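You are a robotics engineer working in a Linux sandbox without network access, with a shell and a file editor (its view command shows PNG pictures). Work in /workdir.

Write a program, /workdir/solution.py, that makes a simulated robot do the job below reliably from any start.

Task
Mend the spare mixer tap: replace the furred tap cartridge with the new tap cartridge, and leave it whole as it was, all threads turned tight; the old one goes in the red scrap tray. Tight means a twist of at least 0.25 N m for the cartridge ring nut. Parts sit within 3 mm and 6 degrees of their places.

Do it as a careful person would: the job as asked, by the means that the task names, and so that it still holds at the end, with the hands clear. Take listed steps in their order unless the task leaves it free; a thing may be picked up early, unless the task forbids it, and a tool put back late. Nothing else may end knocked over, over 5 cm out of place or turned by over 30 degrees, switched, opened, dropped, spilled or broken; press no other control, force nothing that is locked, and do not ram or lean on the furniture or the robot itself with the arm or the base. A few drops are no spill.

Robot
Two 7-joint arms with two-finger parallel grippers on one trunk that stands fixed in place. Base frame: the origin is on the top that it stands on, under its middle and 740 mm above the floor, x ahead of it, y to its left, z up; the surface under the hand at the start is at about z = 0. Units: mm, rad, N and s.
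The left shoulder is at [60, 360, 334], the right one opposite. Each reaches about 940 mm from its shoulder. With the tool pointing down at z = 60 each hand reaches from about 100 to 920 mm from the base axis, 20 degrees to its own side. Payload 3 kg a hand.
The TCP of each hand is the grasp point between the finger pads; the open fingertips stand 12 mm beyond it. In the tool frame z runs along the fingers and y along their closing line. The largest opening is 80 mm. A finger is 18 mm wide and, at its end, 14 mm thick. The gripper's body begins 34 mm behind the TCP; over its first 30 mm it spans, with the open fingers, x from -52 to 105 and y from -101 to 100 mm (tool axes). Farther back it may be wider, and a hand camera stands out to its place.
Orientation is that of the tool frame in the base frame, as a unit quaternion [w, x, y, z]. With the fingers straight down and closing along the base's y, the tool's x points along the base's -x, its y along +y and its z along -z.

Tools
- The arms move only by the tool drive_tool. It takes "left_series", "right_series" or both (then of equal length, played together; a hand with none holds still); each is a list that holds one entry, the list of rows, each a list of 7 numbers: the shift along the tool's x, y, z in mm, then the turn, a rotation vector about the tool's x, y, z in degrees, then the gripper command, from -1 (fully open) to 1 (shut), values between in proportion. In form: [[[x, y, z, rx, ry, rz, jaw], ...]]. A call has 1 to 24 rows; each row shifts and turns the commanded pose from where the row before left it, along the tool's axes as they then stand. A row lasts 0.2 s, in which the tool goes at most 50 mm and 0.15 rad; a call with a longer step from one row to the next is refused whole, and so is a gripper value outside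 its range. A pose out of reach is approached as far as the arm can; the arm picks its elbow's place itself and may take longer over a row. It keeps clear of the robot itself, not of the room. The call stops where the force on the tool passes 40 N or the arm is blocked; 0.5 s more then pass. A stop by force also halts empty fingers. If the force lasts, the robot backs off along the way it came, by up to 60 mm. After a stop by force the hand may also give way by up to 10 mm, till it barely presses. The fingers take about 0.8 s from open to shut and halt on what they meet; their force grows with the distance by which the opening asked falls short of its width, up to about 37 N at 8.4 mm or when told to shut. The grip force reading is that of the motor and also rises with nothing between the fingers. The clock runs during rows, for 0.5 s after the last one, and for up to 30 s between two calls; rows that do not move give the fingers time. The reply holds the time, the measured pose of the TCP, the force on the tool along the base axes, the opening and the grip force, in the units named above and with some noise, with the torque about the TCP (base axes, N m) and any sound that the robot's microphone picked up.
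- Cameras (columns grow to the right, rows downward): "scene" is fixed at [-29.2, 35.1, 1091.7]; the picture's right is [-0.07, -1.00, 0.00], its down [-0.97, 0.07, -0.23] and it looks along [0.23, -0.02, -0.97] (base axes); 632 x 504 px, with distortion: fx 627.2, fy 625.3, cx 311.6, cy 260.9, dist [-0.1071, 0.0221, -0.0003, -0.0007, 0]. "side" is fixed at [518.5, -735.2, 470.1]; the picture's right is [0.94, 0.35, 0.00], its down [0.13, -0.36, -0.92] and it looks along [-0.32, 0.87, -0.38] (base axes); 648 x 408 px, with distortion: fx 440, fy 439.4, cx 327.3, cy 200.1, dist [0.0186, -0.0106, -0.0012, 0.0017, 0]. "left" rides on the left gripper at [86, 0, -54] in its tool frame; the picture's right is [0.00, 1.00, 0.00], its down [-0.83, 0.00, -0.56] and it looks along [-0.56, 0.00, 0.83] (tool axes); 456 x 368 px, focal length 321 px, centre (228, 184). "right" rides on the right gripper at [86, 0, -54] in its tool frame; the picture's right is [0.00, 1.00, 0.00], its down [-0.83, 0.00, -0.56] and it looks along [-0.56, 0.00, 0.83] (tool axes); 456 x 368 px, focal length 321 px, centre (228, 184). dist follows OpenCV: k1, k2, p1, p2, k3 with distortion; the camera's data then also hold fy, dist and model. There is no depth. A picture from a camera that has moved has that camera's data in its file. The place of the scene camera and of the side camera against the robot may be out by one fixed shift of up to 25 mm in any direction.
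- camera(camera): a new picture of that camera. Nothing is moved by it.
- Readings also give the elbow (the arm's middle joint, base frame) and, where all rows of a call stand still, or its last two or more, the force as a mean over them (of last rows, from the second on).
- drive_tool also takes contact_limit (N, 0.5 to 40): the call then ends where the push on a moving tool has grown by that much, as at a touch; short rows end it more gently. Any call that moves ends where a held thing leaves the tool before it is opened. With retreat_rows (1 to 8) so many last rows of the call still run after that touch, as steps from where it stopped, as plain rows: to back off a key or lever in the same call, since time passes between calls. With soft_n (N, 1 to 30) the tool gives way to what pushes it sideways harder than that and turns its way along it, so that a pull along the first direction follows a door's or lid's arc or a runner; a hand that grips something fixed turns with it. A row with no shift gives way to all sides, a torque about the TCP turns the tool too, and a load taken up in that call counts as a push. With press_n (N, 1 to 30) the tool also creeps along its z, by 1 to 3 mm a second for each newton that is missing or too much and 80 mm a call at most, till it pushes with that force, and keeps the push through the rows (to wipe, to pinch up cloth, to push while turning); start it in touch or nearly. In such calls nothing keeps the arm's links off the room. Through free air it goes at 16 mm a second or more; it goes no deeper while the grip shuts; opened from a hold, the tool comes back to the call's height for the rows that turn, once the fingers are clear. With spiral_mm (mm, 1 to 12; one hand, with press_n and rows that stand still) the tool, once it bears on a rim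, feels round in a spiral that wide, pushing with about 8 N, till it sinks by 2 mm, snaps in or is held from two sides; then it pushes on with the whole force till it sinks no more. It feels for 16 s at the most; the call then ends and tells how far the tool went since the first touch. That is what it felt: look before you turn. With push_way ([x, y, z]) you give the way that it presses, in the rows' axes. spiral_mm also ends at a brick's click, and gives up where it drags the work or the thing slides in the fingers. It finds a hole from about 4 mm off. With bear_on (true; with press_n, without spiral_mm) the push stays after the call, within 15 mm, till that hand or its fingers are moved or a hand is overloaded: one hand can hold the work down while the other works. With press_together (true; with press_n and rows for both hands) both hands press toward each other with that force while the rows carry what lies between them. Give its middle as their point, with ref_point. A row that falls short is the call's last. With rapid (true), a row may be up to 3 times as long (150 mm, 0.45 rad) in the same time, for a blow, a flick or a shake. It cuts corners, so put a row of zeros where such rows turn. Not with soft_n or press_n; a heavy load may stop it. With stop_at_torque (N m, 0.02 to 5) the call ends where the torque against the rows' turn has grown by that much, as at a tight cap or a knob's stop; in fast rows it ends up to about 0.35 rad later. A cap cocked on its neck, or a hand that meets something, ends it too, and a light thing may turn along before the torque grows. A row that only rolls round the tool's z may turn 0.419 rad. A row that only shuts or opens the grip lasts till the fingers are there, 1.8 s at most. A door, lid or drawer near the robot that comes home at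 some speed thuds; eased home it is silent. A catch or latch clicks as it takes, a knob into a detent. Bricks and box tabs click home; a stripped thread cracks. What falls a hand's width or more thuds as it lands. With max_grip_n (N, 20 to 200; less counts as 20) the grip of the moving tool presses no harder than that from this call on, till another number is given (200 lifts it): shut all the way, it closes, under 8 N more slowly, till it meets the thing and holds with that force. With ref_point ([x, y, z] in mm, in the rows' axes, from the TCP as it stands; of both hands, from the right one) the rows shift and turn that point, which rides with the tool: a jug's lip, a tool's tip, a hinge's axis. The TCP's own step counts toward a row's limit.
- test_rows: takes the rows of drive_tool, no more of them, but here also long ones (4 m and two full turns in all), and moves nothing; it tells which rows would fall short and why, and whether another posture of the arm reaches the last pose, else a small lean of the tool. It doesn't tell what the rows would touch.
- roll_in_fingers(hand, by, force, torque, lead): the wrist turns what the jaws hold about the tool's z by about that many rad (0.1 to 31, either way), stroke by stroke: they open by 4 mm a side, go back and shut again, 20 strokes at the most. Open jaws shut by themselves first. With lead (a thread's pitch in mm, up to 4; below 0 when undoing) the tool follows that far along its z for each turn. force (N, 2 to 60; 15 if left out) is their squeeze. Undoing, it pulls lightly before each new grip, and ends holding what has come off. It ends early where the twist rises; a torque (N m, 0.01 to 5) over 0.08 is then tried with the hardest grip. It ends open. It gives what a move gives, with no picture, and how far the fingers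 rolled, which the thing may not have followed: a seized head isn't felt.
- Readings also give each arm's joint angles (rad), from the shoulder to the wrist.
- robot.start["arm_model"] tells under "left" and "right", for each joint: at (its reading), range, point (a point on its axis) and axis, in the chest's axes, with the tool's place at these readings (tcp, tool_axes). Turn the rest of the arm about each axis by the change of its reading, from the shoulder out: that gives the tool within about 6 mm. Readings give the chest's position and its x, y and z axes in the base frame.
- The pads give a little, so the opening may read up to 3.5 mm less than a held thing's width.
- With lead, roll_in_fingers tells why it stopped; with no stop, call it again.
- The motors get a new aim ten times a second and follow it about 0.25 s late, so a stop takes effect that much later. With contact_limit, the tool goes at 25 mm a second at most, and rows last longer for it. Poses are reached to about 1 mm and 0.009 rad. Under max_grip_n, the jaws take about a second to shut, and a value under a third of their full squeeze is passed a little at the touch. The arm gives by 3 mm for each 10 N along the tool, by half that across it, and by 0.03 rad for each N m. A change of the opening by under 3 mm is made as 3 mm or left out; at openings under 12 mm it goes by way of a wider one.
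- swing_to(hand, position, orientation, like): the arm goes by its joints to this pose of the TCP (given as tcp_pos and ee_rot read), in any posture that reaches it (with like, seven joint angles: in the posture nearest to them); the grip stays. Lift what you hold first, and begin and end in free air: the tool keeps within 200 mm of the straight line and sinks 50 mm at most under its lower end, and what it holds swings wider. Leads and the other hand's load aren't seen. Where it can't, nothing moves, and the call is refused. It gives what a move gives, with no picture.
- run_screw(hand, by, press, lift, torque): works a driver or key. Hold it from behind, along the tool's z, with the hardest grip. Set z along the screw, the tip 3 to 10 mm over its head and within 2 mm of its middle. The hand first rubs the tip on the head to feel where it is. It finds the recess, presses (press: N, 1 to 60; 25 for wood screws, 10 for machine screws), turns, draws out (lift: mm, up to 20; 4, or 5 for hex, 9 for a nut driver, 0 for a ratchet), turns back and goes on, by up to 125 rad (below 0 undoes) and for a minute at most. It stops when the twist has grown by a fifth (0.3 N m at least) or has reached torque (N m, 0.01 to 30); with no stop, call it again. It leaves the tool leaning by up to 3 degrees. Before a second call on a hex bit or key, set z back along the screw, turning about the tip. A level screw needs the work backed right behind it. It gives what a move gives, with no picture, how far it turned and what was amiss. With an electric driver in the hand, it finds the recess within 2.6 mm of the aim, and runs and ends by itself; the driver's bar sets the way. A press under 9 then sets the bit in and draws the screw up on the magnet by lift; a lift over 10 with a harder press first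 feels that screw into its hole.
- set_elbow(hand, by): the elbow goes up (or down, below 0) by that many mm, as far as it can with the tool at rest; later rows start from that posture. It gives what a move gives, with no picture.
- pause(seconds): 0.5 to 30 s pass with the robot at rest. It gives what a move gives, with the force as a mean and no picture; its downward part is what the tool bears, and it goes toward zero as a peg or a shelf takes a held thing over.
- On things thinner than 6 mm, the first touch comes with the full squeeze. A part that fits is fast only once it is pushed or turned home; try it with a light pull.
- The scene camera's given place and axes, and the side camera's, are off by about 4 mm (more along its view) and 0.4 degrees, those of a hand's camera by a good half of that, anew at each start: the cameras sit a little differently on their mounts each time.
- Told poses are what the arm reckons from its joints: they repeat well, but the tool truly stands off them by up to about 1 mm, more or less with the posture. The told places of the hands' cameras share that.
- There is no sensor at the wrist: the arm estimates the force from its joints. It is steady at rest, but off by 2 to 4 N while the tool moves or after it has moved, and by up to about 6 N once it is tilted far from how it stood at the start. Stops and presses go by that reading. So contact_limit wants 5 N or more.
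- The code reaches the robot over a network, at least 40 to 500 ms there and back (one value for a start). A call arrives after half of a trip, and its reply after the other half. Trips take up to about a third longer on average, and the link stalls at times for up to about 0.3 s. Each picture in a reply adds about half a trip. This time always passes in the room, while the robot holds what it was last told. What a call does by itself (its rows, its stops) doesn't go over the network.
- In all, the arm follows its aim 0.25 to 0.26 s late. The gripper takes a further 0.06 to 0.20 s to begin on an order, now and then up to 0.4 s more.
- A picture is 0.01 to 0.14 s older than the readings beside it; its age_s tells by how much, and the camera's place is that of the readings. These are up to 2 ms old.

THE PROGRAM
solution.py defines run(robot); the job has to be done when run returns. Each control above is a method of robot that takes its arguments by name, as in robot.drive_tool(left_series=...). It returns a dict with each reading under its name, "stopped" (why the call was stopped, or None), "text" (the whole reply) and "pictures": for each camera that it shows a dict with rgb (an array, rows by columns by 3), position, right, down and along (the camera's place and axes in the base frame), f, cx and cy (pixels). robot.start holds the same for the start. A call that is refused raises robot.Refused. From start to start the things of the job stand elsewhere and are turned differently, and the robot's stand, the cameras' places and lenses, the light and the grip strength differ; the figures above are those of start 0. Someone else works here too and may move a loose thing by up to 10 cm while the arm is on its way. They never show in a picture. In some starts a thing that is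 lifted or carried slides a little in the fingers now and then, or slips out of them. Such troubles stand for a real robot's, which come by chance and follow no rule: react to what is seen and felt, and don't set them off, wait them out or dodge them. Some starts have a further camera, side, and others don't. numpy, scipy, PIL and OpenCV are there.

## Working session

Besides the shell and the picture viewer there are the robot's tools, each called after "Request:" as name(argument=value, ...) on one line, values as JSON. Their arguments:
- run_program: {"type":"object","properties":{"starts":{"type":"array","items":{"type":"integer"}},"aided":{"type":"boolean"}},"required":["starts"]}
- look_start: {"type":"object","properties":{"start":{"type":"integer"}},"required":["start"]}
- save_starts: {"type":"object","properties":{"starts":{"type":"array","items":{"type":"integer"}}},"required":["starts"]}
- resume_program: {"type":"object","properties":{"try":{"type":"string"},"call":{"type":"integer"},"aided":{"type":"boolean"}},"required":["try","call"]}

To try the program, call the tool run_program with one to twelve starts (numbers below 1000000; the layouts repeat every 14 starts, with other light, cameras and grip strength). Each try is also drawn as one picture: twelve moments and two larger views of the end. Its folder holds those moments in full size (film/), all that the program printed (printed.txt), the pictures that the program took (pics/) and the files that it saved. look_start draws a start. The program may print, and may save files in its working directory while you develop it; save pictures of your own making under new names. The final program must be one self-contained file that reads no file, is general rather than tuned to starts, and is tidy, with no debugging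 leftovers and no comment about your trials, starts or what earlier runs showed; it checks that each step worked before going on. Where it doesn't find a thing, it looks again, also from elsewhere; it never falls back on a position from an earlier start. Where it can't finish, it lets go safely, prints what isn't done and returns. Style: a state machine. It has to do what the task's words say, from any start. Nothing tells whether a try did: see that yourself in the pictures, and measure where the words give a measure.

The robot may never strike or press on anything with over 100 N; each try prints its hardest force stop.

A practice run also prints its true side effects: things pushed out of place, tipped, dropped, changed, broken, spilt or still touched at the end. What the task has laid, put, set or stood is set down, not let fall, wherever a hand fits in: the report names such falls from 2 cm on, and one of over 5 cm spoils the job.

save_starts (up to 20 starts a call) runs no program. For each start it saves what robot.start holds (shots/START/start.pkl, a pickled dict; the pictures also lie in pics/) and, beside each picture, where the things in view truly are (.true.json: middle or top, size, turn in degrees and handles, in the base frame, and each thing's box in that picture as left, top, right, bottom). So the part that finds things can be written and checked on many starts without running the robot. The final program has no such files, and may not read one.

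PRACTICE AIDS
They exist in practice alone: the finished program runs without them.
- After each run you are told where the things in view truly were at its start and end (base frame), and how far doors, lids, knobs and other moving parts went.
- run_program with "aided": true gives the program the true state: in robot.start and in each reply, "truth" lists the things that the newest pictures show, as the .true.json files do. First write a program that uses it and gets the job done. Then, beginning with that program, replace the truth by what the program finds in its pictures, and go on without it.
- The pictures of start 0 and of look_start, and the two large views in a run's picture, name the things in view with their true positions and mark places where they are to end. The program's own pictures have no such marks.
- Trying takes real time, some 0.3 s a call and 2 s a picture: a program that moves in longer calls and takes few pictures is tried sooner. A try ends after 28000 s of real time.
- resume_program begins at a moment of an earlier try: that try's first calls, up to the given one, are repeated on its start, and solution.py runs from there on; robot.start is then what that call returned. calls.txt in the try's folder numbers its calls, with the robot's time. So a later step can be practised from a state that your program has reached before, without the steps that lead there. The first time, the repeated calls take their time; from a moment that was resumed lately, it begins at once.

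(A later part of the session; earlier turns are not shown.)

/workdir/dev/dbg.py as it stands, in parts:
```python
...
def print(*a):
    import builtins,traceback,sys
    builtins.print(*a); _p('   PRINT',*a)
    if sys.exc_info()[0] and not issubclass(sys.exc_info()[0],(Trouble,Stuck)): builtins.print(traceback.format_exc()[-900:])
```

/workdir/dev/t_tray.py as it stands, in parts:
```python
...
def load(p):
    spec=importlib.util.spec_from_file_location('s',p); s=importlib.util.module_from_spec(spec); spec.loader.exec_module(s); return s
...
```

```bash
cd /workdir && awk '{printf "%s:%s:%s  ", $1,$2,substr($4,1,5)} NR%10==0{print ""}' runs/108_start365/calls.txt; echo; python3 - <<'E'
import json,glob,numpy as np
for f in sorted(glob.glob('runs/108_start365/pics/*_left.json')):
    d=json.load(open(f))
    print(f[-13:-5], np.round(d['position']), np.round(d['along'],2), [k for k in d if k not in ('position','along','right','down','f','cx','cy')] if '000' in f else '')
E
```

```text
1:1.4:test_  2:3.1:drive  3:4.3:swing  4:4.4:test_  5:5.7:drive  6:6.5:swing  7:6.6:camer  8:8.0:test_  9:8.1:camer  10:8.2:test_  
11:10.7:drive  12:10.8:camer  13:11.9:camer  14:13.3:test_  15:15.7:drive  16:16.6:drive  17:16.7:camer  18:20.7:test_  19:20.8:test_  20:20.8:test_  
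21:24.5:drive  22:24.5:camer  23:24.6:test_  24:28.2:drive  25:28.2:camer  26:28.3:test_  27:28.4:test_  28:28.4:test_  29:29.4:drive  30:29.4:camer  
31:29.5:test_  32:31.7:drive  33:31.7:camer  34:31.8:test_  35:34.0:drive  36:34.0:camer  37:34.9:camer  38:37.4:test_  39:37.5:test_  40:37.5:test_  
41:37.6:test_  42:37.6:test_  43:37.7:test_  44:37.8:test_  45:37.8:test_  46:37.9:test_  47:37.9:test_  48:38.0:test_  49:38.0:test_  50:39.2:drive  
51:39.2:test_  52:43.8:drive  53:45.3:set_e  54:45.4:camer  55:50.0:drive  56:50.9:drive  57:53.1:drive  58:55.7:drive  59:55.7:camer  60:59.4:set_e  
61:59.5:test_  62:62.1:drive  63:63.7:drive  64:64.6:drive  65:64.7:camer  66:68.5:drive  67:69.6:drive  68:71.3:drive  69:72.3:drive  70:73.7:drive  
71:73.7:camer  72:74.9:drive  73:75.0:test_  74:79.4:drive  75:80.4:set_e  76:84.0:drive  77:86.4:drive  78:89.1:drive  79:89.9:drive  80:91.4:drive  
81:92.6:drive  82:94.3:drive  83:96.7:drive  84:99.5:drive  85:100.2:drive  86:101.8:drive  87:103.0:drive  88:104.8:drive  89:107.1:drive  90:109.9:drive  
91:110.6:drive  92:112.2:drive  93:113.5:drive  94:115.3:drive  95:118.5:drive  96:121.3:drive  97:122.0:drive  98:123.2:drive  99:124.8:drive  100:126.6:drive  
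101:129.0:drive  102:131.8:drive  103:132.5:drive  104:134.1:drive  105:135.3:drive  106:137.0:drive  107:139.4:drive  108:142.1:drive  109:142.9:drive  110:144.9:drive  
111:146.0:drive  112:147.8:drive  113:148.7:drive  114:151.1:drive  115:153.8:drive  116:154.6:drive  117:155.8:drive  118:156.9:drive  119:158.7:drive  120:160.8:drive  
121:163.6:drive  122:164.9:drive  123:165.7:drive  124:166.8:drive  125:168.0:drive  126:169.8:drive  127:172.1:drive  128:174.9:drive  129:176.2:drive  130:177.0:drive  
131:178.1:drive  132:179.3:drive  133:181.2:drive  134:183.3:drive  135:186.1:drive  136:187.4:drive  137:191.0:drive  138:191.1:camer  139:194.6:set_e  140:194.7:test_  
141:197.1:drive  142:198.8:drive  143:199.9:set_e  144:200.9:drive  145:201.0:camer  146:204.7:drive  147:205.9:drive  148:207.6:drive  149:208.6:drive  150:210.0:drive  
151:210.0:camer  152:211.5:drive  153:211.6:test_  154:213.3:drive  155:214.3:set_e  156:214.4:camer  157:218.4:drive  158:220.8:drive  159:224.4:drive  160:224.4:camer  
161:225.7:set_e  162:225.8:test_  163:228.8:drive  164:229.9:drive  165:231.0:set_e  166:231.9:drive  167:232.0:camer  168:233.0:drive  169:233.1:camer  170:237.3:drive  
171:238.9:drive  172:240.7:drive  173:241.6:drive  174:242.8:drive  175:242.8:camer  176:246.5:drive  177:248.0:set_e  178:248.1:test_  179:252.3:drive  180:253.6:set_e  
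181:253.7:camer  182:257.1:drive  183:258.0:drive  184:258.1:camer  185:260.2:drive  186:262.7:drive  187:264.8:drive  188:264.9:camer  189:267.7:test_  190:269.1:drive  
191:270.0:set_e  192:270.1:camer  193:274.2:drive  194:275.3:drive  195:277.1:drive  196:278.0:drive  197:279.2:drive  198:279.2:camer  199:282.9:drive  200:283.1:test_  
201:285.1:drive  202:285.2:camer  203:288.6:drive  204:288.7:camer  205:290.9:drive  206:293.2:drive  207:295.0:drive  208:295.1:camer  209:295.6:test_  210:297.0:drive  
211:298.5:drive  212:299.5:drive  213:301.0:drive  214:302.4:drive  215:303.3:drive  216:304.9:drive  217:306.0:set_e  218:306.1:test_  219:308.2:drive  220:308.3:camer  
221:311.7:drive  222:311.8:test_  223:313.8:drive  224:313.8:camer  225:318.6:drive  226:318.6:test_  227:320.8:drive  228:320.9:camer  229:325.4:drive  230:326.4:drive  
231:330.5:drive  232:332.7:drive  233:332.8:test_  234:334.0:drive  235:337.3:drive  236:338.5:drive  237:340.0:drive  238:341.0:drive  239:342.3:drive  240:343.5:drive  
241:343.6:test_  242:346.3:drive  243:346.4:camer  244:350.4:drive  245:350.5:test_  246:353.4:drive  247:353.5:camer  248:359.1:drive  249:359.2:test_  250:361.3:drive  
251:362.3:set_e  252:362.4:camer  253:365.8:drive  254:365.9:camer  255:368.1:drive  256:369.0:drive  257:371.6:drive  258:373.7:drive  259:373.8:camer  260:376.6:test_  
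261:380.3:drive  262:382.3:set_e  263:382.4:camer  264:386.2:drive  265:387.4:drive  266:389.2:drive  267:390.1:drive  268:391.5:drive  269:391.5:camer  270:394.9:drive  
271:395.0:test_  272:396.8:drive  273:398.3:set_e  274:398.4:camer  275:401.8:drive  276:401.9:camer  277:404.0:drive  278:406.6:drive  279:408.4:drive  280:408.4:camer  
281:409.0:test_  282:410.3:drive  283:412.5:drive  284:413.8:set_e  285:413.9:camer  286:415.5:drive  287:416.5:drive  288:417.4:drive  289:420.9:drive  290:422.6:drive  
291:424.2:drive  292:425.7:drive  293:427.1:drive  294:428.2:drive  295:429.8:drive  296:430.8:drive  297:431.9:drive  298:432.0:camer  299:434.8:drive  300:435.7:set_e  
301:435.8:test_  302:437.5:drive  303:438.6:set_e  304:439.5:drive  305:439.6:camer  306:443.2:drive  307:443.3:camer  308:444.7:drive  309:445.7:drive  310:445.8:test_  
311:447.3:drive  312:447.3:camer  313:450.5:drive  314:450.6:test_  315:452.4:drive  316:453.3:set_e  317:453.4:camer  318:459.3:drive  319:459.4:test_  320:460.7:drive  
321:461.7:drive  322:461.7:camer  323:465.4:drive  324:465.5:camer  325:467.6:drive  326:468.6:drive  327:470.8:drive  328:472.5:drive  329:472.6:camer  330:472.9:test_  
331:474.4:drive  332:477.0:drive  333:477.8:set_e  334:478.8:drive  335:479.7:drive  336:479.8:camer  337:481.2:drive  338:482.2:drive  339:486.2:drive  340:487.8:drive  
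341:488.9:drive  342:490.1:drive  343:492.0:drive  344:493.0:drive  345:494.1:drive  346:494.2:camer  347:495.6:drive  348:496.7:set_e  349:496.7:test_  350:497.5:drive  
351:498.3:set_e  352:501.9:drive  353:502.9:drive  354:505.3:drive  355:508.0:drive  356:508.8:drive  357:509.9:drive  358:511.1:drive  359:512.8:drive  360:515.2:drive  
361:518.0:drive  362:518.7:drive  363:519.9:drive  364:521.2:drive  365:523.0:drive  366:523.9:drive  367:524.9:drive  368:527.3:drive  369:530.1:drive  370:530.9:drive  
371:532.0:drive  372:533.6:drive  373:535.4:drive  374:537.5:drive  375:540.3:drive  376:541.0:drive  377:542.2:drive  378:543.4:drive  379:545.1:drive  380:548.0:drive  
381:550.8:drive  382:551.5:drive  383:553.1:drive  384:554.2:drive  385:556.0:drive  386:556.9:drive  387:559.3:drive  388:562.1:drive  389:562.8:drive  390:564.0:drive  
391:565.1:drive  392:566.9:drive  393:569.0:drive  394:571.8:drive  395:572.5:drive  396:573.7:drive  397:574.8:drive  398:576.6:drive  399:577.5:drive  400:579.9:drive  
401:583.0:drive  402:583.8:drive  403:585.7:drive  404:587.6:drive  405:589.5:drive  406:591.6:drive  407:593.4:drive  408:594.1:drive  409:595.7:drive  410:596.9:drive  
411:598.0:drive  412:599.0:drive  413:601.4:drive  414:606.5:roll_  415:607.2:drive  416:608.4:drive  417:609.4:drive  418:611.6:drive  419:616.8:roll_  420:617.5:drive  
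421:618.7:drive  422:619.6:drive  423:621.9:drive  424:636.3:roll_  425:637.0:drive  426:638.2:drive  427:639.1:drive  428:641.5:drive  429:657.0:roll_  430:657.8:drive  
431:658.9:drive  432:659.9:drive  433:662.3:drive  434:674.8:roll_  435:676.2:drive  436:677.1:drive  437:678.3:drive  438:679.3:set_e  439:679.3:camer  440:681.0:drive  
441:681.8:set_e  442:681.9:test_  443:683.8:drive  444:683.8:camer  445:687.4:drive  446:687.5:camer  447:689.7:drive  448:692.0:drive  449:693.8:drive  450:693.8:camer  
451:694.1:test_  452:695.6:drive  453:698.2:drive  454:699.2:set_e  455:699.2:camer  456:700.6:drive  457:701.6:drive  458:702.5:drive  459:705.2:drive  460:706.7:drive  
461:707.9:drive  462:709.9:drive  463:711.4:drive  464:712.4:drive  465:713.5:drive  466:713.6:camer  467:715.8:set_e  468:715.8:test_  469:718.9:drive  470:720.5:swing  
471:720.6:camer  
000_left [295. 499. 473.] [ 0.56 -0.   -0.83] ['age_s']
010_left [350. 526. 485.] [ 0.48  0.28 -0.83] 
013_left [361. 626. 485.] [ 0.42 -0.37 -0.83] 
018_left [271. 325. 291.] [ 0.56 -0.   -0.83] 
024_left [387. 415. 280.] [-0.22 -0.52 -0.83] 
028_left [268. 326. 280.] [ 0.56  0.06 -0.83] 
033_left [269. 322. 230.] [ 0.56  0.09 -0.83] 
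036_left [298. 401. 230.] [ 0.36 -0.43 -0.83] 
040_left [387. 414. 230.] [-0.22 -0.52 -0.83] 
059_left [294. 277. 248.] [ 0.4   0.4  -0.83] 
066_left [294. 276. 216.] [ 0.4   0.4  -0.83] 
073_left [408. 488. 108.] [ 0.53  0.19 -0.83] 
081_left [408. 488. 159.] [ 0.53  0.19 -0.83] 
163_left [269. 337. 216.] [ 0.56  0.01 -0.83] 
171_left [493. 357. 108.] [ 0.52  0.2  -0.83] 
178_left [492. 356. 160.] [ 0.53  0.2  -0.82] 
183_left [268. 338. 230.] [ 0.57  0.   -0.82] 
188_left [268. 337. 217.] [ 0.57  0.   -0.82] 
195_left [171. 232. 182.] [ 0.01 -0.16 -0.99] 
198_left [167. 234. 182.] [ 0.01 -0.16 -0.99] 
204_left [168. 220. 202.] [ 0.01 -0.16 -0.99] 
211_left [291. 508. 207.] [-0.19 -0.19 -0.96] 
214_left [256. 480. 169.] [-0.19 -0.19 -0.96] 
219_left [274. 498. 192.] [-0.19 -0.2  -0.96] 
223_left [319. 549. 192.] [-0.25 -0.1  -0.96] 
230_left [344. 558. 206.] [-0.25 -0.1  -0.96] 
234_left [259. 510. 193.] [ 0.49  0.28 -0.83] 
237_left [260. 513. 133.] [ 0.5   0.26 -0.83] 
241_left [259. 513. 146.] [ 0.5   0.26 -0.83] 
254_left [291. 517. 258.] [ 0.23 -0.23 -0.94] 
258_left [395. 595. 159.] [-0.   -0.56 -0.83] 
262_left [286. 550. 132.] [ 0.69 -0.39 -0.61] 
279_left [257. 482. 258.] [ 0.23  0.23 -0.94] 
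283_left [293. 597. 180.] [ 0.23 -0.24 -0.94] 
289_left [397. 554. 174.] [-0.27 -0.03 -0.96] 
291_left [352. 550. 136.] [-0.27 -0.03 -0.96] 
296_left [378. 552. 158.] [-0.27 -0.03 -0.96] 
301_left [341. 580.  55.] [ 0.16 -0.93 -0.33] 
307_left [336. 601.  99.] [ 0.16 -0.93 -0.33] 
312_left [315. 553. 193.] [ 0.28 -0.49 -0.83] 
314_left [315. 554. 133.] [ 0.28 -0.49 -0.83] 
319_left [313. 554. 146.] [ 0.29 -0.48 -0.83] 
324_left [268. 339. 222.] [ 0.57 -0.01 -0.82] 
338_left [267. 339. 228.] [ 0.58 -0.   -0.82] 
345_left [490. 364. 162.] [ 0.54  0.15 -0.83] 
347_left [490. 364.  96.] [ 0.55  0.14 -0.83] 
352_left [414. 428. 222.] [ 0.55 -0.15 -0.82] 
358_left [509. 558. 160.] [ 0.28 -0.49 -0.83] 
363_left [489. 507. 161.] [ 0.49 -0.28 -0.83] 
365_left [489. 508.  96.] [ 0.48 -0.29 -0.83] 
370_left [489. 506. 108.] [ 0.49 -0.28 -0.83] 
378_left [269. 337. 218.] [ 0.56  0.01 -0.83] 
388_left [270. 338. 221.] [ 0.56  0.01 -0.83] 
487_left [268. 339. 217.] [ 0.57 -0.   -0.82] 
492_left [408. 488. 159.] [ 0.53  0.2  -0.83] 
494_left [408. 487.  97.] [ 0.53  0.2  -0.82] 
499_left [408. 487. 109.] [ 0.53  0.2  -0.83] 
504_left [293. 277. 218.] [ 0.39  0.4  -0.83] 
515_left [292. 277. 246.] [ 0.4   0.41 -0.82] 
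```

```bash
cd /workdir && sed -n 420,1000p dev/src/f_job.py
```

```text
    def lose(self, part, place):
        print(f"Looking for the {part.name}.")
        self.forget(part)
        self.lost[part], self.hold, self.arm.load = point(place, 0), None, NO_LOAD
        self.losses.append((part, place))
        return State.DECIDE

    def hand_over(self):
        """The arm in use cannot reach into the tray: have the old cartridge parked for the other one."""
        self.scrapper = next(arm for arm in self.arms if arm is not self.arm)
        self.handovers += 1
        if self.handovers > 4:
            raise Stuck("the scrap tray is out of reach")
        return State.PARK

    def taker(self):
        """The arm that should take the present part up."""
        return self.scrapper if self.part is OLD else self.worker

    def take_up(self, lie):
        """From now on the part, which lies so, rides with the hand."""
        self.forget(self.part)
        self.hold = Hold(self.part, lie.within(self.arm.tool()))
        self.arm.load = np.c_[self.hold.lie.at(self.part.balls[:, :3]), self.part.balls[:, 3]]

    def held(self):
        return self.hold.lie.out_of(self.arm.tool())

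    def on_tap(self, part):
        middle = self.lies[part].at(part.middle) if part in self.lies else None
        return middle is not None and apart(middle, self.tap.foot) < 35 and middle[2] > 65

    def on_thread(self):
        return self.on_tap(NUT) and self.lies[NUT].foot[2] < NUT.seat + 7.5

    def settled_in_tray(self, lie):
        """Tell whether the old cartridge is in the tray: clear of the rim, or else not to be laid any better."""
        middle = lie.at(OLD.middle)
        leaning = 10 < lie.tilt < 80
        return self.surface(middle) == TRAY_FLOOR and (not leaning or self.losses_at(middle, 60) > 1)

    def around(self, part):
        """The things that the hand may come close to when it handles this part."""
        if part in self.lies and not self.on_tap(part):
            return [part.name, "tray"]
        return ["tap", part.name] + [other.name for other in self.lies if self.on_tap(other)]

    def place_tap(self, lie):
        tap = self.tap = Lie.standing(lie.foot, 0, lie.heading)
        self.room.things["tap"] = [Block(tap.foot, MOUTH, 26), Block(tap.foot, 7, 0, tap.heading, PLATE),
                                   Block(tap.foot, 18, 0, tap.heading, PLINTH),
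                                   Block(tap.at((55, 0, 0)), 75, 15, tap.heading, (50, 0))]
        for part in (LEVER, NUT, OLD):
            self.note(part, Lie.standing(tap.foot, part.seat, tap.heading))

    def place_tray(self, place, heading):
        self.tray = Lie.standing(place, 0, heading)
        self.room.things["tray"] = [Block(place, TRAY_RIM, 12, heading, np.array(TRAY) - 10)]
        self.room.things["tray's rim"] = [
            Block(self.tray.foot + out * level(heading + turn), TRAY_RIM, 0, heading + turn, (0, along))
            for turn, (out, along) in zip((0, 90, 180, 270), (TRAY, TRAY[::-1]) * 2)]

    # Seeing.

    def overhead(self):
        view = View(self.robot.camera(camera="scene")["pictures"]["scene"])
        view.origin = view.told_origin + self.scene_shift
        return view

    def spot_layout(self):
        """Take from the pictures so far where the things roughly are, and map the room round them."""
        def first(spot):
            return next((found for found in map(spot, self.overheads + self.close_views) if found is not None), None)

        tap, tray, blue = None if self.measured else first(spot_tap), first(spot_tray), first(spot_blue)
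        if tap is not None:
            self.tap = Lie.standing(tap)
            self.room.things["tap"] = [Block(tap, 150, 125)]
            self.arms.sort(key=lambda arm: abs(apart(tap, arm.shoulder) - 500))
        if tray is not None:
            self.place_tray(*tray)
        if blue is not None:
            self.note(NEW, Lie.standing(blue))
        self.map_room()

    def see_past(self, arm):
        """Take one more picture from above; first the arm moves aside, if it hides the tap's surroundings."""
        poses = arm.aloft(np.sign(arm.shoulder[1]) * np.arange(30.0, -70, -10))
        forearm = np.linspace(*arm.joints(poses)[:2], 8)
        gaps = distance_to_segment(forearm, self.tap.foot, self.overheads[0].origin).min(axis=0)
        if gaps[0] < 150:
            arm.reach(poses, arm.cost(poses, 0) - gaps, 0)
        self.overheads.append(self.overhead())
        self.spot_layout()

    def map_room(self):
        small = [(thing.foot, half[0] + 10) for thing, half in ((self.tap, PLATE), (self.tray, TRAY)) if thing]
        self.room.map(self.overheads, self.close_views, small)

    def see_tap(self, view):
        """Where this picture shows the tap; seen from the pose of the work, it shares that pose's errors."""
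        found = fit(assembly(filter(self.on_tap, self.lies)), self.tap, [view], (0.7, 0.7, 0.7, 0, 0, 0))
        return found.lie if found.share > SEEN else self.tap

    def see_on_tap(self, part, view):
        """The part's lie on the tap, or None if this picture looks more like the tap without it."""
        tap = self.see_tap(view)
        if part is LEVER:
            lies = [Lie.standing(tap.foot, part.seat + rise, turn) for rise in (0, 6) for turn in range(0, 360, 6)]
            lever = search(part.solids, lies, view, 0, (1, 1, 3, 0, 0, 5)).lie
            tap = Lie.standing(tap.foot, tap.foot[2], lever.heading)
        rest = assembly(other for other in self.lies if other is not part and self.on_tap(other))
        heights = part.seat + np.arange(-2, 13, 0.5)
        gains = [Outline(rest + [solid.lifted(z) for solid in part.solids], tap, view).gain(tap) for z in heights]
        if max(gains) - Outline(rest, tap, view).gain(tap) < (-20 if part is NUT else 60):
            return None
        return Lie.standing(tap.foot, heights[np.argmax(gains)], tap.heading)

    def see_again(self, part, least):
        """Check from close by that the part is where it was, and bring its lie on the table up to date."""
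        view = self.arm.look()
        if self.on_tap(part):
            return self.see_on_tap(part, view) is not None
        found = search(part.solids, [self.lies[part]], view, 14, FLAT)
        if found.share > SEEN:
            self.note(part, found.lie)
        return found.share > least

    def see_held(self, view):
        """Measure how the part lies in the fingers now: it may have slid down or swung."""
        tool, long = self.arm.tool(), self.part in (OLD, NEW)
        leeway = (0.7 * long, 2, 4, 0, 3 * long, 0)
        guesses = [self.hold.lie.nudged(np.array([*tool.axes[2] * -slide, 0, swing, 0]))
                   for slide, swing in [(0, 0), (3.5, 0), (7, 0), (12, 0)] + [(0, 7), (0, -7)] * long]
        fits = [fit(self.part.solids, guess.out_of(tool), [view], leeway, tool) for guess in guesses]
        found = max(fits, key=lambda found: found.gain * (1.12 if found is fits[0] else 1))
        if found.share > (0.15 if abs(self.hold.upright_pitch) < 30 else 0.28):
            self.take_up(found.lie)

    def check_seat(self, part, z):
        """Tell whether a picture shows the part on the tap at this height, and facing the tap's way."""
        lie = self.see_on_tap(part, self.arm.look())
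        return lie is not None and abs(lie.foot[2] - z) < 3 and abs(wrap(lie.heading - self.tap.heading)) < 4

    def shows_in_tray(self, view):
        """Tell whether this picture shows something of the old cartridge's size amid the tray's red."""
        points = GRID + 0.7 * TRAY_RIM * UP
        red = (view.from_above(view.red, points) > 0.5) & (apart(GRID, self.tray.foot) < 190)
        if not red.any():
            return False
        inside = cv2.fillConvexPoly(np.zeros(red.shape, np.uint8), cv2.convexHull(max(blobs(red), key=len)), 1)
        other = cv2.erode(inside, disc(2)) & (view.from_above(~view.red & ~view.table, points) > 0.5)
        return cv2.morphologyEx(other, cv2.MORPH_OPEN, disc(2)).any()

    def find_tray(self):
        """The tray is not where it was: look for it from above. Returns its middle and heading."""
        self.put_away(self.arm)
        found = spot_tray(self.overhead())
        self.bring_out(self.arm)
        if found is None:
            raise Trouble("the scrap tray is not to be seen")
        return found

    def look_at(self, place, distance, unlike=None):
        """A hand's picture of a place from this far, if possible from another side than a given view; or None."""
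        target = point(place, 110 if self.measured and apart(place, self.tap.foot) < 30 else 15)
        yaws, pitches, farther = np.array(list(product(np.arange(0, 360, 15.0), (0, -15, -30, 15), (0, 100)))).T
        poses = np.c_[np.tile(target, (len(yaws), 1)), yaws, pitches]
        poses[:, :3] -= tool_axes(poses) @ CAMERA + (distance + farther[:, None]) * (tool_axes(poses) @ CAMERA_AIM)
        poses[:, 2] = np.maximum(poses[:, 2], HAND_HEIGHT)
        costs = abs(pitches + 5) / 3 + farther / 3
        if unlike:
            costs += np.maximum(75 - abs(wrap(poses[:, 3] - bearing(target - unlike.origin))), 0) / 2
        return None if self.reach_by_either(poses, costs, 0, [], 80.0) is None else self.arm.look()

    def places_to_search(self, last):
        """Where a part was last, then what has changed as seen from above, then all over the table."""
        yield last
        for arm in self.arms:
            self.put_away(arm)
        spots = self.strange_spots(self.overhead(), last, 900, self.overheads[0])
        yield from sorted(spots, key=lambda spot: apart(spot, last))[:6]
        places = GRID[45::45, 10::45].reshape(-1, 3)
        places = places[self.room.clearance(places, 0.0, self.arm, self.room.things) > 0]
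        yield from places[np.argsort(apart(places, last))][:20]

    def strange_spots(self, view, near, span, before=None):
        """Places where this picture shows something small that is not known, or that an earlier one did not show."""
        def in_sight(spot):
            ray = spot + 20 * UP + np.arange(0, 400, 8)[:, None] * unit(view.origin - spot)
            looker = None if before else self.arm
            return self.room.clearance(ray[ray[:, 2] < view.origin[2]], 0.0, looker, self.room.things).min() > -10

        blocks = [block for name, blocks in self.room.things.items() for block in blocks
                  if name not in ("unseen", "tray") and (block.height > 20 or not before)]
        known = view.covered(block.corners() for block in blocks) | (view.unchanged(before) if before else False)
        return list(filter(in_sight, spot_loose(view, known, near, span)))

    def surface(self, place):
        """The height of what a thing at this place rests on."""
        for thing, half, z in ((self.tap, PLINTH, 18.0), (self.tap, PLATE, 6.5), (self.tray, TRAY, TRAY_FLOOR)):
            if (abs(thing.local(point(place, 0))[:2]) < half).all():
                return z
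        return 0.0

    def unexplained(self, view):
        """This view without the edges of the tap and of the other parts."""
        others = view.covered(lie.at(solid.places) for part, lie in self.lies.items() for solid in part.solids)
        return view.without(ndimage.binary_dilation(others), self.tap.at(Outline(TAP, self.tap, view).places))

    def losses_at(self, places, span):
        """How often the present part has been lost within this span of each place."""
        return sum(apart(places, place) < span for part, place in self.losses if part is self.part)

    def guesses(self, part, view, place):
        """The lies that this picture suggests for the part round the place, the likeliest first."""
        spots = self.strange_spots(view, place, 190)
        spots = [spot for spot in spots if view.project(spot)[1] < 0.8 * len(view.rgb)][:5]
        spots += [place] * all(apart(spot, place) > 20 for spot in spots)
        plain = self.unexplained(view)
        fits = [search(part.solids, part.rests(spot, self.surface(spot)), plain, 20, FLAT) for spot in spots]
        lies = [found.lie for found in sorted(fits, key=lambda found: -found.share) if found.share > GLIMPSED]
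        lies = [lie for lie in lies if self.losses_at(lie.at(part.middle), 12) < 3][:3]
        seated = self.see_on_tap(part, view) if apart(place, self.tap.foot) < 150 else None
        return [seated] * (seated is not None) + lies

    def confirm(self, part, guess, first):
        """Look at a guess closely from another side. Returns the part's lie, if both pictures show it."""
        place = guess.at(part.middle)
        second = self.look_at(place, 175, first)
        if second is None:
            return None
        if place[2] > 65:
            return self.see_on_tap(part, second)
        views = [self.unexplained(view) for view in (first, second)]
        self.close_views[10:] = self.close_views[10:][-4:] + views
        found = search(part.solids, part.rests(place, self.surface(place)), views[1], 12, FLAT)
        if self.arm is self.worker:     # only its camera is measured well enough for two views to agree
            flat, free = (best_of(fit(part.solids, lie, views, leeway) for lie in (guess, found.lie))
                          for leeway in (FLAT, FREE))
            found = free if free.gain > 1.25 * flat.gain else flat
        column, row = np.maximum(second.project(found.lie.at(part.middle)).astype(int) - 25, 0)
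        blue = second.blue[row:row + 50, column:column + 50].sum() > 375
        return found.lie if found.share > GLIMPSED and blue == (part is NEW) else None

    # Choosing poses.

    def yaw_window(self, z, most, opening):
        """With the hand over the tap: the widest range of yaw, up to the given one, that it has at this height."""
        arm = self.worker
        yaws = bearing(self.tap.foot - arm.shoulder) + arm.twist_middle + np.arange(-140, 141, 5.0)
        poses = poses_over(self.tap.foot, z, yaws)
        room = np.minimum(arm.clearance(poses, ["tap"] + [part.name for part in (LEVER, NUT, OLD, NEW)], opening), 45)
        steps = most // 5
        while steps > 5:
            least = np.lib.stride_tricks.sliding_window_view(room, steps + 1).min(axis=1)
            first = np.argmax(least - abs(np.arange(len(least)) - len(least) / 2) / 10)
            if least[first] < 8:
                steps -= 1
                continue
            barred = [end for end, beyond in ((first, -6), (first + steps, 6))
                      if not arm.can_turn(poses[first + steps // 2], poses[end] + [0, 0, -2, beyond, 0])]
            if not barred:
                return yaws[first], yaws[first + steps]
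            room[barred] = 0
        raise Stuck("there is no room to turn the hand over the tap")

    def rate_lever_turns(self):
        """With the hand over the tap: what speaks against each turn of the hand for pressing the lever on."""
        arm = self.worker
        poses = poses_over(self.tap.foot, LEVER.seat + LEVER.grip, self.tap.heading + LEVER_TURNS)
        costs = arm.cost(poses, HOVER, ["tap"] + [part.name for part in (LEVER, NUT, OLD, NEW)], 68.0)
        cramped = [np.isinf(cost) or not arm.can_turn(pose, raised(pose, -14)) for pose, cost in zip(poses, costs)]
        return np.minimum(costs + abs(wrap(LEVER_TURNS)) / 12 + 20 * np.array(cramped), 80)

    def grasps(self, part, lie):
        """Poses that take hold of the part, with its width at each and what speaks against each."""
        axis, floor, slanted = lie.axes[:, 2], part.lowest(lie), 8 < lie.tilt < 172
        if slanted:
            yaws = bearing(axis) + np.array([0.0, 180.0])
        elif part is LEVER:
            yaws = bearing(lie.axes[:, 0]) + (LEVER_TURNS if lie.tilt < 90 else np.array([90, -90, 70, -70, 110, -110]))
        else:
            yaws = np.arange(0, 360, 15.0)
        against = np.zeros(len(yaws))
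        if part is LEVER and lie.tilt <= 8:
            against = 1.5 * self.lever_costs
        options = []
        for (rank, (height, width)), (yaw, cost), pitch in product(enumerate(part.grips), zip(yaws, against), PITCHES):
            if pitch and self.on_tap(part) and not slanted:
                continue
            pose = np.r_[lie.at((0, 0, height)), yaw, pitch]
            rise = max(floor + 1 + least_height(pitch) - pose[2], 0)
            pose = raised(pose, rise)
            if rise > 6 or not straddles(pose, width, part, lie):
                continue
            hold = Hold(part, lie.within(Lie.of_tool(pose)))
            if part is OLD:
                cost += abs(pitch)
            else:
                cost += 1.2 * min(abs(hold.upright_pitch), 25) + 2 * hold.best_pitch()[1]
            options.append((pose, width, cost + 12 * (rank if lie.tilt < 45 else len(part.grips) - 1 - rank)))
        return [np.array(column) for column in zip(*options)]

    def rough_grasps(self, part, lie, opening):
        """Poses at any yaw that have the part between the fingers, which will turn it as they close."""
        places = lie.at([part.middle, part.halfway])
        poses = [pose_at(place, max(place[2] + rise, part.lowest(lie) + least_height(pitch) + 0.5), yaw, pitch)
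                 for place, rise, yaw, pitch in product(places, (0, 6), range(0, 360, 15), (0, -20, -40, 18, 30, 40))
                 if part.lowest(lie) + least_height(pitch) - hang(TIP_CORNERS, pitch) < place[2] - 2]
        poses = [pose for pose in poses if straddles(pose, opening - 9, part, lie)]
        return np.unique(np.reshape(poses, (-1, 5)), axis=0)

    def rim_costs(self, poses, opening):
        """Rules out the grasps that would have the tray's rim between the fingers, and so take the tray along."""
        between = np.linspace((0, -opening / 2, 4), (0, opening / 2, 4), 17)
        points = poses[:, None, :3] + between @ np.swapaxes(tool_axes(poses), -1, -2)
        gaps = np.min([block.distance(points) for block in self.room.things["tray's rim"]], axis=(0, 2))
        return np.where(gaps > 9, 0.0, np.inf)

    def free_places(self):
        """Up to 400 places of free table within the taker's reach, and the room round each."""
        places = GRID[::3, ::3].reshape(-1, 3)
        reach = apart(places, self.taker().shoulder)
        places = places[(places[:, 0] > 80) & (apart(places, self.tap.foot) < 520) & (reach > 320) & (reach < 780)]
        room = self.room.clearance(places + 15 * UP, 0.0, self.arm)
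        between = np.linspace(places, self.tap.foot, 12) + 40 * UP
        usable = (room > 26) & (self.room.clearance(between, 0.0, self.arm, self.room.things).min(axis=0) > 0)
        if not usable.any():
            raise Stuck(f"there is no room for the {self.part.name}")
        every = usable.sum() // 400 + 1
        return places[usable][::every], room[usable][::every]

    def free_spots(self):
        """Poses that set the held part down as upright as can be, on free table where it can be taken again."""
        arm, part = self.arm, self.part
        pitch, _ = self.hold.best_pitch()
        fall = self.hold.fall(pitch)
        places, room = self.free_places()
        wanted = 45 if abs(pitch - self.hold.upright_pitch) < 8 else 90
        costs = apart(places, self.tap.foot) / 12 - np.minimum(room, wanted) / 2

        yaws = np.arange(0, 360, 20.0)
        shifts = places[:, None] @ np.eye(3, 5)
        poses = shifts + [self.hold.pose_for((0, 0), fall, yaw, pitch) for yaw in yaws]
        again = shifts + poses_over((0, 0), part.grip, yaws)
        if part is LEVER:
            turn = LEVER_TURNS[self.lever_costs.argmin()]
            again[..., 3] += self.hold.lie.out_of(Lie.of_tool(pose_at((0, 0), 0, 0, pitch))).heading + turn
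        load, arm.load = arm.load, NO_LOAD
        regrasp = self.taker().cost(again, HOVER, ["arms"] * (arm is not self.taker()), 80.0)
        arm.load = load
        regrasp = regrasp if part is LEVER else regrasp.min(axis=1, keepdims=True)
        twisting = abs(arm.polar(poses)[..., 3] - arm.polar(arm.pose)[3]) / 30
        costs = costs[:, None] + twisting + np.minimum(regrasp, 200) + arm.cost(poses, 35, opening=70.0)
        best = np.arange(len(places)), costs.argmin(axis=1)
        return poses[best], costs[best]

    def tray_poses(self):
        """Poses that set the old cartridge in the tray, standing or lying; steep ones as a last resort."""
        arm, poses, costs = self.arm, [], []
        outward = bearing(self.tray.foot - arm.shoulder)
        place, steepest = self.tray.foot + 8 * level(outward), -30 if self.handovers < 2 else -45
        for pitch, twist in product(np.arange(steepest, 21, 5.0), range(-120, 121, 30)):
            tilt = abs(wrap(pitch - self.hold.upright_pitch))
            if not self.hold.fall(pitch):
                pose = self.hold.pose_for(place, TRAY_FLOOR, outward + twist, pitch)
                pose[:2] += (place - self.hold.lie.out_of(Lie.of_tool(pose)).at(OLD.halfway))[:2]
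                poses.append(pose)
                costs.append(0.8 * min(tilt, abs(tilt - 90)))
        poses = np.array(poses).reshape(-1, 5)
        return poses, costs + arm.cost(poses, HOVER, ["tray", "tray's rim"], 50.0)

    # Going places.

    def reach_by_either(self, poses, costs, back, ignore, opening):
        """Let whichever hand can go and wait so far behind the best of these poses. Returns that pose, or None."""
        for arm in sorted(self.arms, key=lambda arm: arm is not self.taker()) if len(poses) else ():
            total = costs + arm.cost(poses, back, ignore + ["arms"] * (arm is not self.arm), opening)
            if np.isfinite(total).any():
                self.bring_out(arm).jaws(opening)
                pose = arm.reach(poses, total, back)
                if pose is not None:
                    return pose
        return None

    def put_away(self, arm):
        """An idle arm goes up and aside; one beside the tap points away from it, to leave the most room."""
        outward = np.sign(arm.shoulder[1])
        if arm.way_back is None:
            poses = arm.aloft(outward * np.arange(30.0, -70, -10))
            poses = np.vstack([poses[arm.clearance(poses) > arm.ROOMY], arm.home])
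            if arm.reach(poses, np.arange(len(poses)), 0) is None:
                raise Stuck(f"the {arm.side} arm cannot withdraw")
            arm.swing(arm.pose)
            arm.way_back = arm.polar(arm.pose)[0]
        beside = self.tap and apart(self.tap.foot, arm.shoulder) < 420 and arm is not self.arms[0]
        if beside and len(self.fitted) < 3 and abs(arm.polar(arm.pose)[0] - arm.way_back) < 1:
            arm.sweep(outward * np.clip(abs(wrap(bearing(arm.shoulder - self.tap.foot))) - 10, 80, 150))

    def bring_out(self, arm):
        for other in self.arms:
            if other is not arm:
                self.put_away(other)
        if arm.way_back is not None:
            turn = arm.polar(arm.pose)[0]
            for turn in np.linspace(turn, arm.way_back, int(np.ceil(abs(turn - arm.way_back) / 50)) + 1)[1:]:
                arm.swing(arm.aloft(turn))
        self.arm, arm.way_back = arm, None
        return arm

    # Handling.

    def approach(self, pose):
        if self.arm.move(pose, step=8, rest=2, contact_limit=12):
            self.arm.barred.append(pose)
            for part, lie in list(self.lies.items()):
                if part is not self.part and not self.on_tap(part) and apart(lie.foot, pose) < 130:
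                    self.lose(part, lie.at(part.middle))
            raise Trouble(f"something is in the way of the {self.part.name}")
        self.arm.settle(0.8)

    def close_on(self, width):
        self.arm.grip = self.arm.jaws(width + 6, width + 3, width, width - 3, 0, 0)
        if abs(self.arm.grip - width) > 4.5:
            self.lose(self.part, self.arm.pose)
            raise Trouble(f"the fingers closed to {self.arm.grip:.0f} mm, not on the {self.part.name}")

    def get_clear(self):
        """Draw the held part off the tap, or lift it off the table."""
        arm, lie = self.arm, self.held()
        low = self.part.lowest(lie)
        if apart(lie.foot, self.tap.foot) < 20 and low > 30:
            top = STEM_TOP if self.on_tap(OLD) or self.on_tap(NEW) else MOUTH
            arm.move(raised(arm.pose, max(top + 18 - low, 5)), step=4, rest=1)
        elif low < CARRY_HEIGHT:
            distance = (CARRY_HEIGHT - low) / max(np.cos(np.radians(arm.pose[4])), 0.6)
            arm.retreat(backed_off(arm.pose, distance), step=10, rest=1)

    def lift(self):
        self.get_clear()
        self.see_held(self.arm.look())

    def touch_down(self, z):
        """Lower the held part till it rests on the surface at this height. Returns how it lies then."""
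        arm = self.arm
        self.see_held(arm.look())
        fall = self.hold.fall(arm.pose[4])
        floor = z + hang(TIP_CORNERS, arm.pose[4]) + 1
        arm.lower(raised(arm.pose, max(z + (fall or -3) - self.part.lowest(self.held()), floor - arm.pose[2])))
        lie = self.held()
        if self.part.lowest(lie) > z + fall + 10:
            self.note_obstacle(lie.foot, self.part.lowest(lie))
            raise Trouble(f"the {self.part.name} has touched something on its way down")
        arm.ease()
        self.note(self.part, lie)
        return lie

    def release(self):
        arm = self.arm
        width = float(arm.read("opening"))
        self.hold, arm.load = None, NO_LOAD
        arm.slacken()
        arm.jaws(width + 3, width + 9, width + 26)
        arm.retreat(backed_off(arm.pose, 35))
        arm.retreat(raised(arm.pose, max(HOVER - 35, HAND_HEIGHT - arm.pose[2])), rest=1)
        arm.settle()

    def lower_and_let_go(self):
        arm = self.arm
        if self.hold:
            arm.move(pose_at(arm.pose, least_height(arm.pose[4]) + 2, *arm.pose[3:]), step=3, contact_limit=7)
        if arm.opening == 0:
            self.release()

    def nut_pose(self, place, yaw):
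        undone = THREAD_TURN - np.clip(self.screwed, 0, THREAD_TURN)
        return pose_at(place, NUT.seat + NUT.grip + THREAD_PITCH * undone / 360, yaw)

    def grip_nut(self, yaw, again=False):
        """Take hold of the ring nut on its thread: coming from afar, or again after a stroke."""
        self.part, arm, pose = NUT, self.bring_out(self.worker), self.nut_pose(self.axis, yaw)
        if again:
            arm.move(self.nut_pose(arm.measured(), arm.pose[3]))
            arm.slacken()
            arm.jaws(NUT.width + 16)
            arm.drive(np.linspace(arm.pose, pose, int(np.ceil(abs(yaw - arm.pose[3]) / 22)) + 1)[1:])
            arm.settle()
        else:
            arm.jaws(NUT.width + 24)
            if arm.reach(pose[None], [0], HOVER) is None:
                raise Stuck("the hand cannot get at the ring nut")
            self.approach(pose)
            arm.pose = pose
        self.close_on(NUT.width)
        return arm

    def stroke(self, yaw, **options):
        """Turn the gripped nut to this yaw, following its thread; screwing on, bear on it a little."""
        arm, start = self.arm, self.arm.measured()
        pose = raised(self.nut_pose(self.axis, yaw), -1.5 * (yaw < arm.pose[3]))
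        rows = int(np.ceil(abs(yaw - arm.pose[3]) / 12))
        stopped = arm.drive([*np.linspace(arm.pose, pose, rows + 1)[1:], pose], **options)
        if abs(arm.pose[3] - start[3]) > 45:
            self.axis = pivot(start, arm.measured())    # the nut has led the hand round its true axis
        return stopped

    def press_lever(self):
        """Press the lever home with the shut fingers."""
        arm = self.arm
        arm.jaws(0)
        top = pose_at(self.tap.foot, LEVER.seat + 27 + FINGERTIP, arm.pose[3])
        arm.move(raised(top, 40))
        arm.lower(top)
        arm.press(35, 6)
        arm.move(raised(top, 40))
        arm.jaws(68)


def run(robot):
    Job(robot).run()
```

```bash
cd /workdir && cat dev/dbg.py; sed -n 1,200p dev/replay.py; cat dev/build.sh; grep -l "stopped in\|force" runs/*/dbg.txt | head -0; grep -H "force on\|passed 40\|force limit\|N$" runs/*/dbg.txt | grep -v "held thing" | cut -c1-260 | head -20
```

```text
# ---- dev only
VERBOSE=False
NAMES={LEVER:'mixer lever',NUT:'cartridge ring nut',OLD:'furred tap cartridge',NEW:'new tap cartridge'}
def _p(*a): open('dbg.txt','a').write(' '.join(str(x) for x in a)+'\n')
_fit=fit
def _wrap(name,cls=Job):
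    f=getattr(cls,name)
    def g(s,*a,**k):
        n=s.robot.n; r=f(s,*a,**k)
        ex=''
        if name=='see_held': ex=f'{s.hold.lie.foot} up {s.hold.upright_pitch:.1f}'
        if name=='see_tap': ex=f'{r.foot-s.tap.foot}'
        if name in('see_again','confirm'): l=r if name=='confirm' else s.lies.get(a[0]); ex=f'{a[0].name} {l.foot} h{l.heading:.0f} t{l.tilt:.0f}' if l else ''
        if name=='guesses': ex=str([(f.foot.round().tolist(),round(f.tilt)) for f in r])
        if name=='see_on_tap': ex=f'{r.foot} {r.heading:.1f}' if r else 'none'
        _p('   ',s.robot.n,name,r if isinstance(r,(bool,np.bool_)) else '',ex,f'share {LAST[0].share:.2f}' if cls is Job else ''); return r
    setattr(cls,name,g)
LAST=[Fit(None,0,0)]
def fit(*a,**k):
    LAST[0]=_fit(*a,**k); return LAST[0]
for _n in 'see_held see_on_tap see_again confirm guesses check_seat shows_in_tray'.split(): _wrap(_n)
for _n in 'roll make_room'.split(): _wrap(_n,Arm)
_yw=Job.yaw_window
def _y(s,*a): r=_yw(s,*a); _p('    window',a,np.array(r)); return r
Job.yaw_window=_y
def _state(name):
    f=getattr(Job,name)
    def g(s):
        if name!='decide':
            _p(s.robot.n,f"t{s.robot.last['t']:.0f}",name.upper(),s.part.name if s.part else '',s.arm.side if s.arm else '')
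            try: open(f'job{s.robot.n}.pkl','wb').write(pickle.dumps(dict(state=name,screwed=s.screwed,scrapped=s.scrapped,fitted=[p.name for p in s.fitted]))) if False else None
            except Exception: pass
        return f(s)
    setattr(Job,name,g)
for _s in State:
    if _s is not State.DONE: _state(_s.name.lower())
def run(robot):
    Job(Spy(robot,VERBOSE)).run()
    import resource; _p('PEAK MB',resource.getrusage(0).ru_maxrss//1024,resource.getrlimit(resource.RLIMIT_AS))
_rl=Job.rate_lever_turns
def _r(s): r=_rl(s); _p('    lever turns',r); return r
Job.rate_lever_turns=_r
_bo=best_of
def best_of(f): LAST[0]=_bo(f); return LAST[0]
def print(*a):
    import builtins,traceback,sys
    builtins.print(*a); _p('   PRINT',*a)
    if sys.exc_info()[0] and not issubclass(sys.exc_info()[0],(Trouble,Stuck)): builtins.print(traceback.format_exc()[-900:])
"""replay a run's recorded replies through its own (or the present) program, up to call n; returns the Job"""
import pickle,glob,cv2,numpy as np,os,sys
class End(BaseException): pass
def replay(run,n,own=True,quiet=True):
    d=glob.glob(f'/workdir/runs/{run}*')[0]; G={'__name__':'sol'}
    exec(open(d+'/solution.py' if own else '/workdir/solution.py').read(),G); G['OFFLINE']=True
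    G['_p']=(lambda *a:None) if quiet else print
    f=open(d+'/replay.pkl','rb')
    class R:
        start=pickle.load(f); k=0
        class Refused(Exception): pass
        def __getattr__(s,name):
            def call(**kw):
                if s.k>=n:
                    if s.free: return {}
                    raise End
                nm,k0,r=pickle.load(f); s.k+=1
                assert nm==name,(s.k,nm,name)
                for p in r['pictures'].values(): p['rgb']=cv2.imdecode(p['rgb'],1)
                return r
            return call
    r=R(); r.free=False; jobs=[]; init=G['Job'].__init__
    def ini(s,robot): jobs.append(s); init(s,robot)
    G['Job'].__init__=ini
    try: G['run'](r)
    except End: pass
    r.free=True
    return jobs[0],G
#!/bin/bash
# build.sh [extra dev files...]
cd /workdir; cat dev/src/[a-y]_*.py > solution.py; for f in "$@"; do cat $f >> solution.py; done; python3 -m py_compile solution.py && wc -l solution.py
runs/032_start33/dbg.txt:  53 drive r t112 [416.1 278.4  15.1] 60.2 -2.6 F[-1.  -4.7  5.3] Mz-0.06 o41.3 g44 q3 0.0 stopped in row 13 (right hand): the force on the tool change 
runs/032_start33/dbg.txt:  127 drive r t245 [271.7  84.8  13.6] 80.0 0.5 F[ 2.4 -4.4  3.6] Mz0.17 o48.7 g44 q3 0.2 stopped in row 13 (right hand): the force on the tool change 
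runs/032_start33/dbg.txt:  180 drive r t324 [260.9 242.2 118.5] 75.1 12.1 F[ 1.4 -2.3 -0.9] Mz0.1 o8.6 g44 q3 -0.2 stopped in row 15 (right hand): the force on the tool change 
runs/032_start33/dbg.txt:  185 drive r t333 [259.7 241.3 115.4] 75.2 11.6 F[ 3.9 -0.7  5.5] Mz0.31 o8.6 g44 q3 -0.1 stopped in row 16 (right hand): the force on the tool change 
runs/032_start33/dbg.txt:  477 drive r t798 [260.5 240.  142.5] 90.4 7.1 F[ 1.4 -1.9 -1.2] Mz0.21 o42.0 g44 q3 0.0 stopped in row 4 (right hand): the force on the tool changed 
runs/032_start33/dbg.txt:  482 drive r t804 [260.6 240.1 141.8] 90.3 5.8 F[ 3.  -4.6 -1.2] Mz0.08 o42.0 g44 q3 0.0 stopped in row 5 (right hand): the force on the tool changed 
runs/032_start33/dbg.txt:  486 drive r t810 [260.  243.1 143.7] 89.9 5.4 F[ 1.7 -2.5  0.7] Mz0.15 o42.0 g44 q3 0.0 stopped in row 4 (right hand): the force on the tool changed 
runs/032_start33/dbg.txt:  492 drive r t817 [260.6 238.6 139.4] 89.9 4.7 F[ 1.3 -0.1 -0.9] Mz0.09 o42.0 g44 q3 0.0 stopped in row 5 (right hand): the force on the tool changed 
runs/032_start33/dbg.txt:  498 drive r t824 [259.3 239.  141.1] 89.9 4.6 F[ 0.8 -2.2 -1.9] Mz0.15 o42.0 g44 q3 0.0 stopped in row 6 (right hand): the force on the tool changed 
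runs/032_start33/dbg.txt:  503 drive r t831 [261.4 239.1 140.3] 90.0 3.7 F[ 0.5 -1.5 -0.8] Mz0.24 o42.0 g44 q3 0.0 stopped in row 5 (right hand): the force on the tool changed 
runs/032_start33/dbg.txt:  511 drive r t846 [344.3  85.3  15.3] 60.1 4.3 F[-0.3 -2.6 -0.4] Mz0.15 o42.0 g44 q3 -0.0 stopped in row 12 (right hand): the force on the tool change 
runs/032_start33/dbg.txt:  537 drive r t880 [260.1 238.2 128.7] 89.8 -0.5 F[ 2.1 -2.8  0. ] Mz0.21 o42.0 g44 q3 0.0 stopped in row 8 (right hand): the force on the tool changed 
runs/032_start33/dbg.txt:  542 drive r t888 [260.3 238.2 128.8] 89.8 -1.0 F[ 0.7 -1.2 -1.8] Mz0.11 o42.0 g44 q3 0.0 stopped in row 9 (right hand): the force on the tool changed 
runs/033_start28/dbg.txt:  54 drive r t110 [319.3  74.8  13.6] 40.2 -0.2 F[-1.1 -0.9  2. ] Mz-0.14 o41.2 g30 q3 -0.1 stopped in row 12 (right hand): the force on the tool change 
runs/033_start28/dbg.txt:  198 drive r t342 [260.3 240.1 102.1] 176.7 0.3 F[ 0.2 -3.7  0.9] Mz-0.18 o49.0 g29 q3 -0.1 stopped in row 18 (right hand): the force on the tool change 
runs/033_start28/dbg.txt:  281 drive r t513 [259.8 240.8 129.3] 90.0 -0.2 F[-0.2  0.2  0.6] Mz-0.05 o42.0 g30 q3 -0.0 stopped in row 9 (right hand): the force on the tool changed 
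runs/033_start29/dbg.txt:  52 drive l t76 [571.7 360.6  14.5] 0.1 -0.1 F[ 0.  -0.2  2.5] Mz0.03 o41.3 g30 q3 0.3 stopped in row 12 (left hand): the force on the tool changed 
runs/033_start29/dbg.txt:  70 drive l t104 [353.9 340.   97.7] -109.1 -0.1 F[ 0.7 -0.2  1.2] Mz0.02 o49.1 g30 q3 0.8 stopped in row 1 (left hand): the force on the tool passed i ['stops so far: 1, the hardest at 40 N']
runs/033_start29/dbg.txt:  134 drive l t221 [440.5 542.   13.4] 40.2 0.3 F[-1.8 -2.  11. ] Mz-0.01 o49.5 g30 q3 2.4 stopped in row 13 (left hand): the force on the tool changed ['stops so far: 1, the hardest at 40 N']
runs/033_start29/dbg.txt:  160 drive l t257 [155.4 175.5  54.1] -118.7 -35.1 F[ 0.3 -0.3  2.2] Mz-0.07 o23.0 g31 q3 0.8 stopped in row 12 (left hand): the force on the tool changed ['stops so far: 1, the hardest at 40 N']
```

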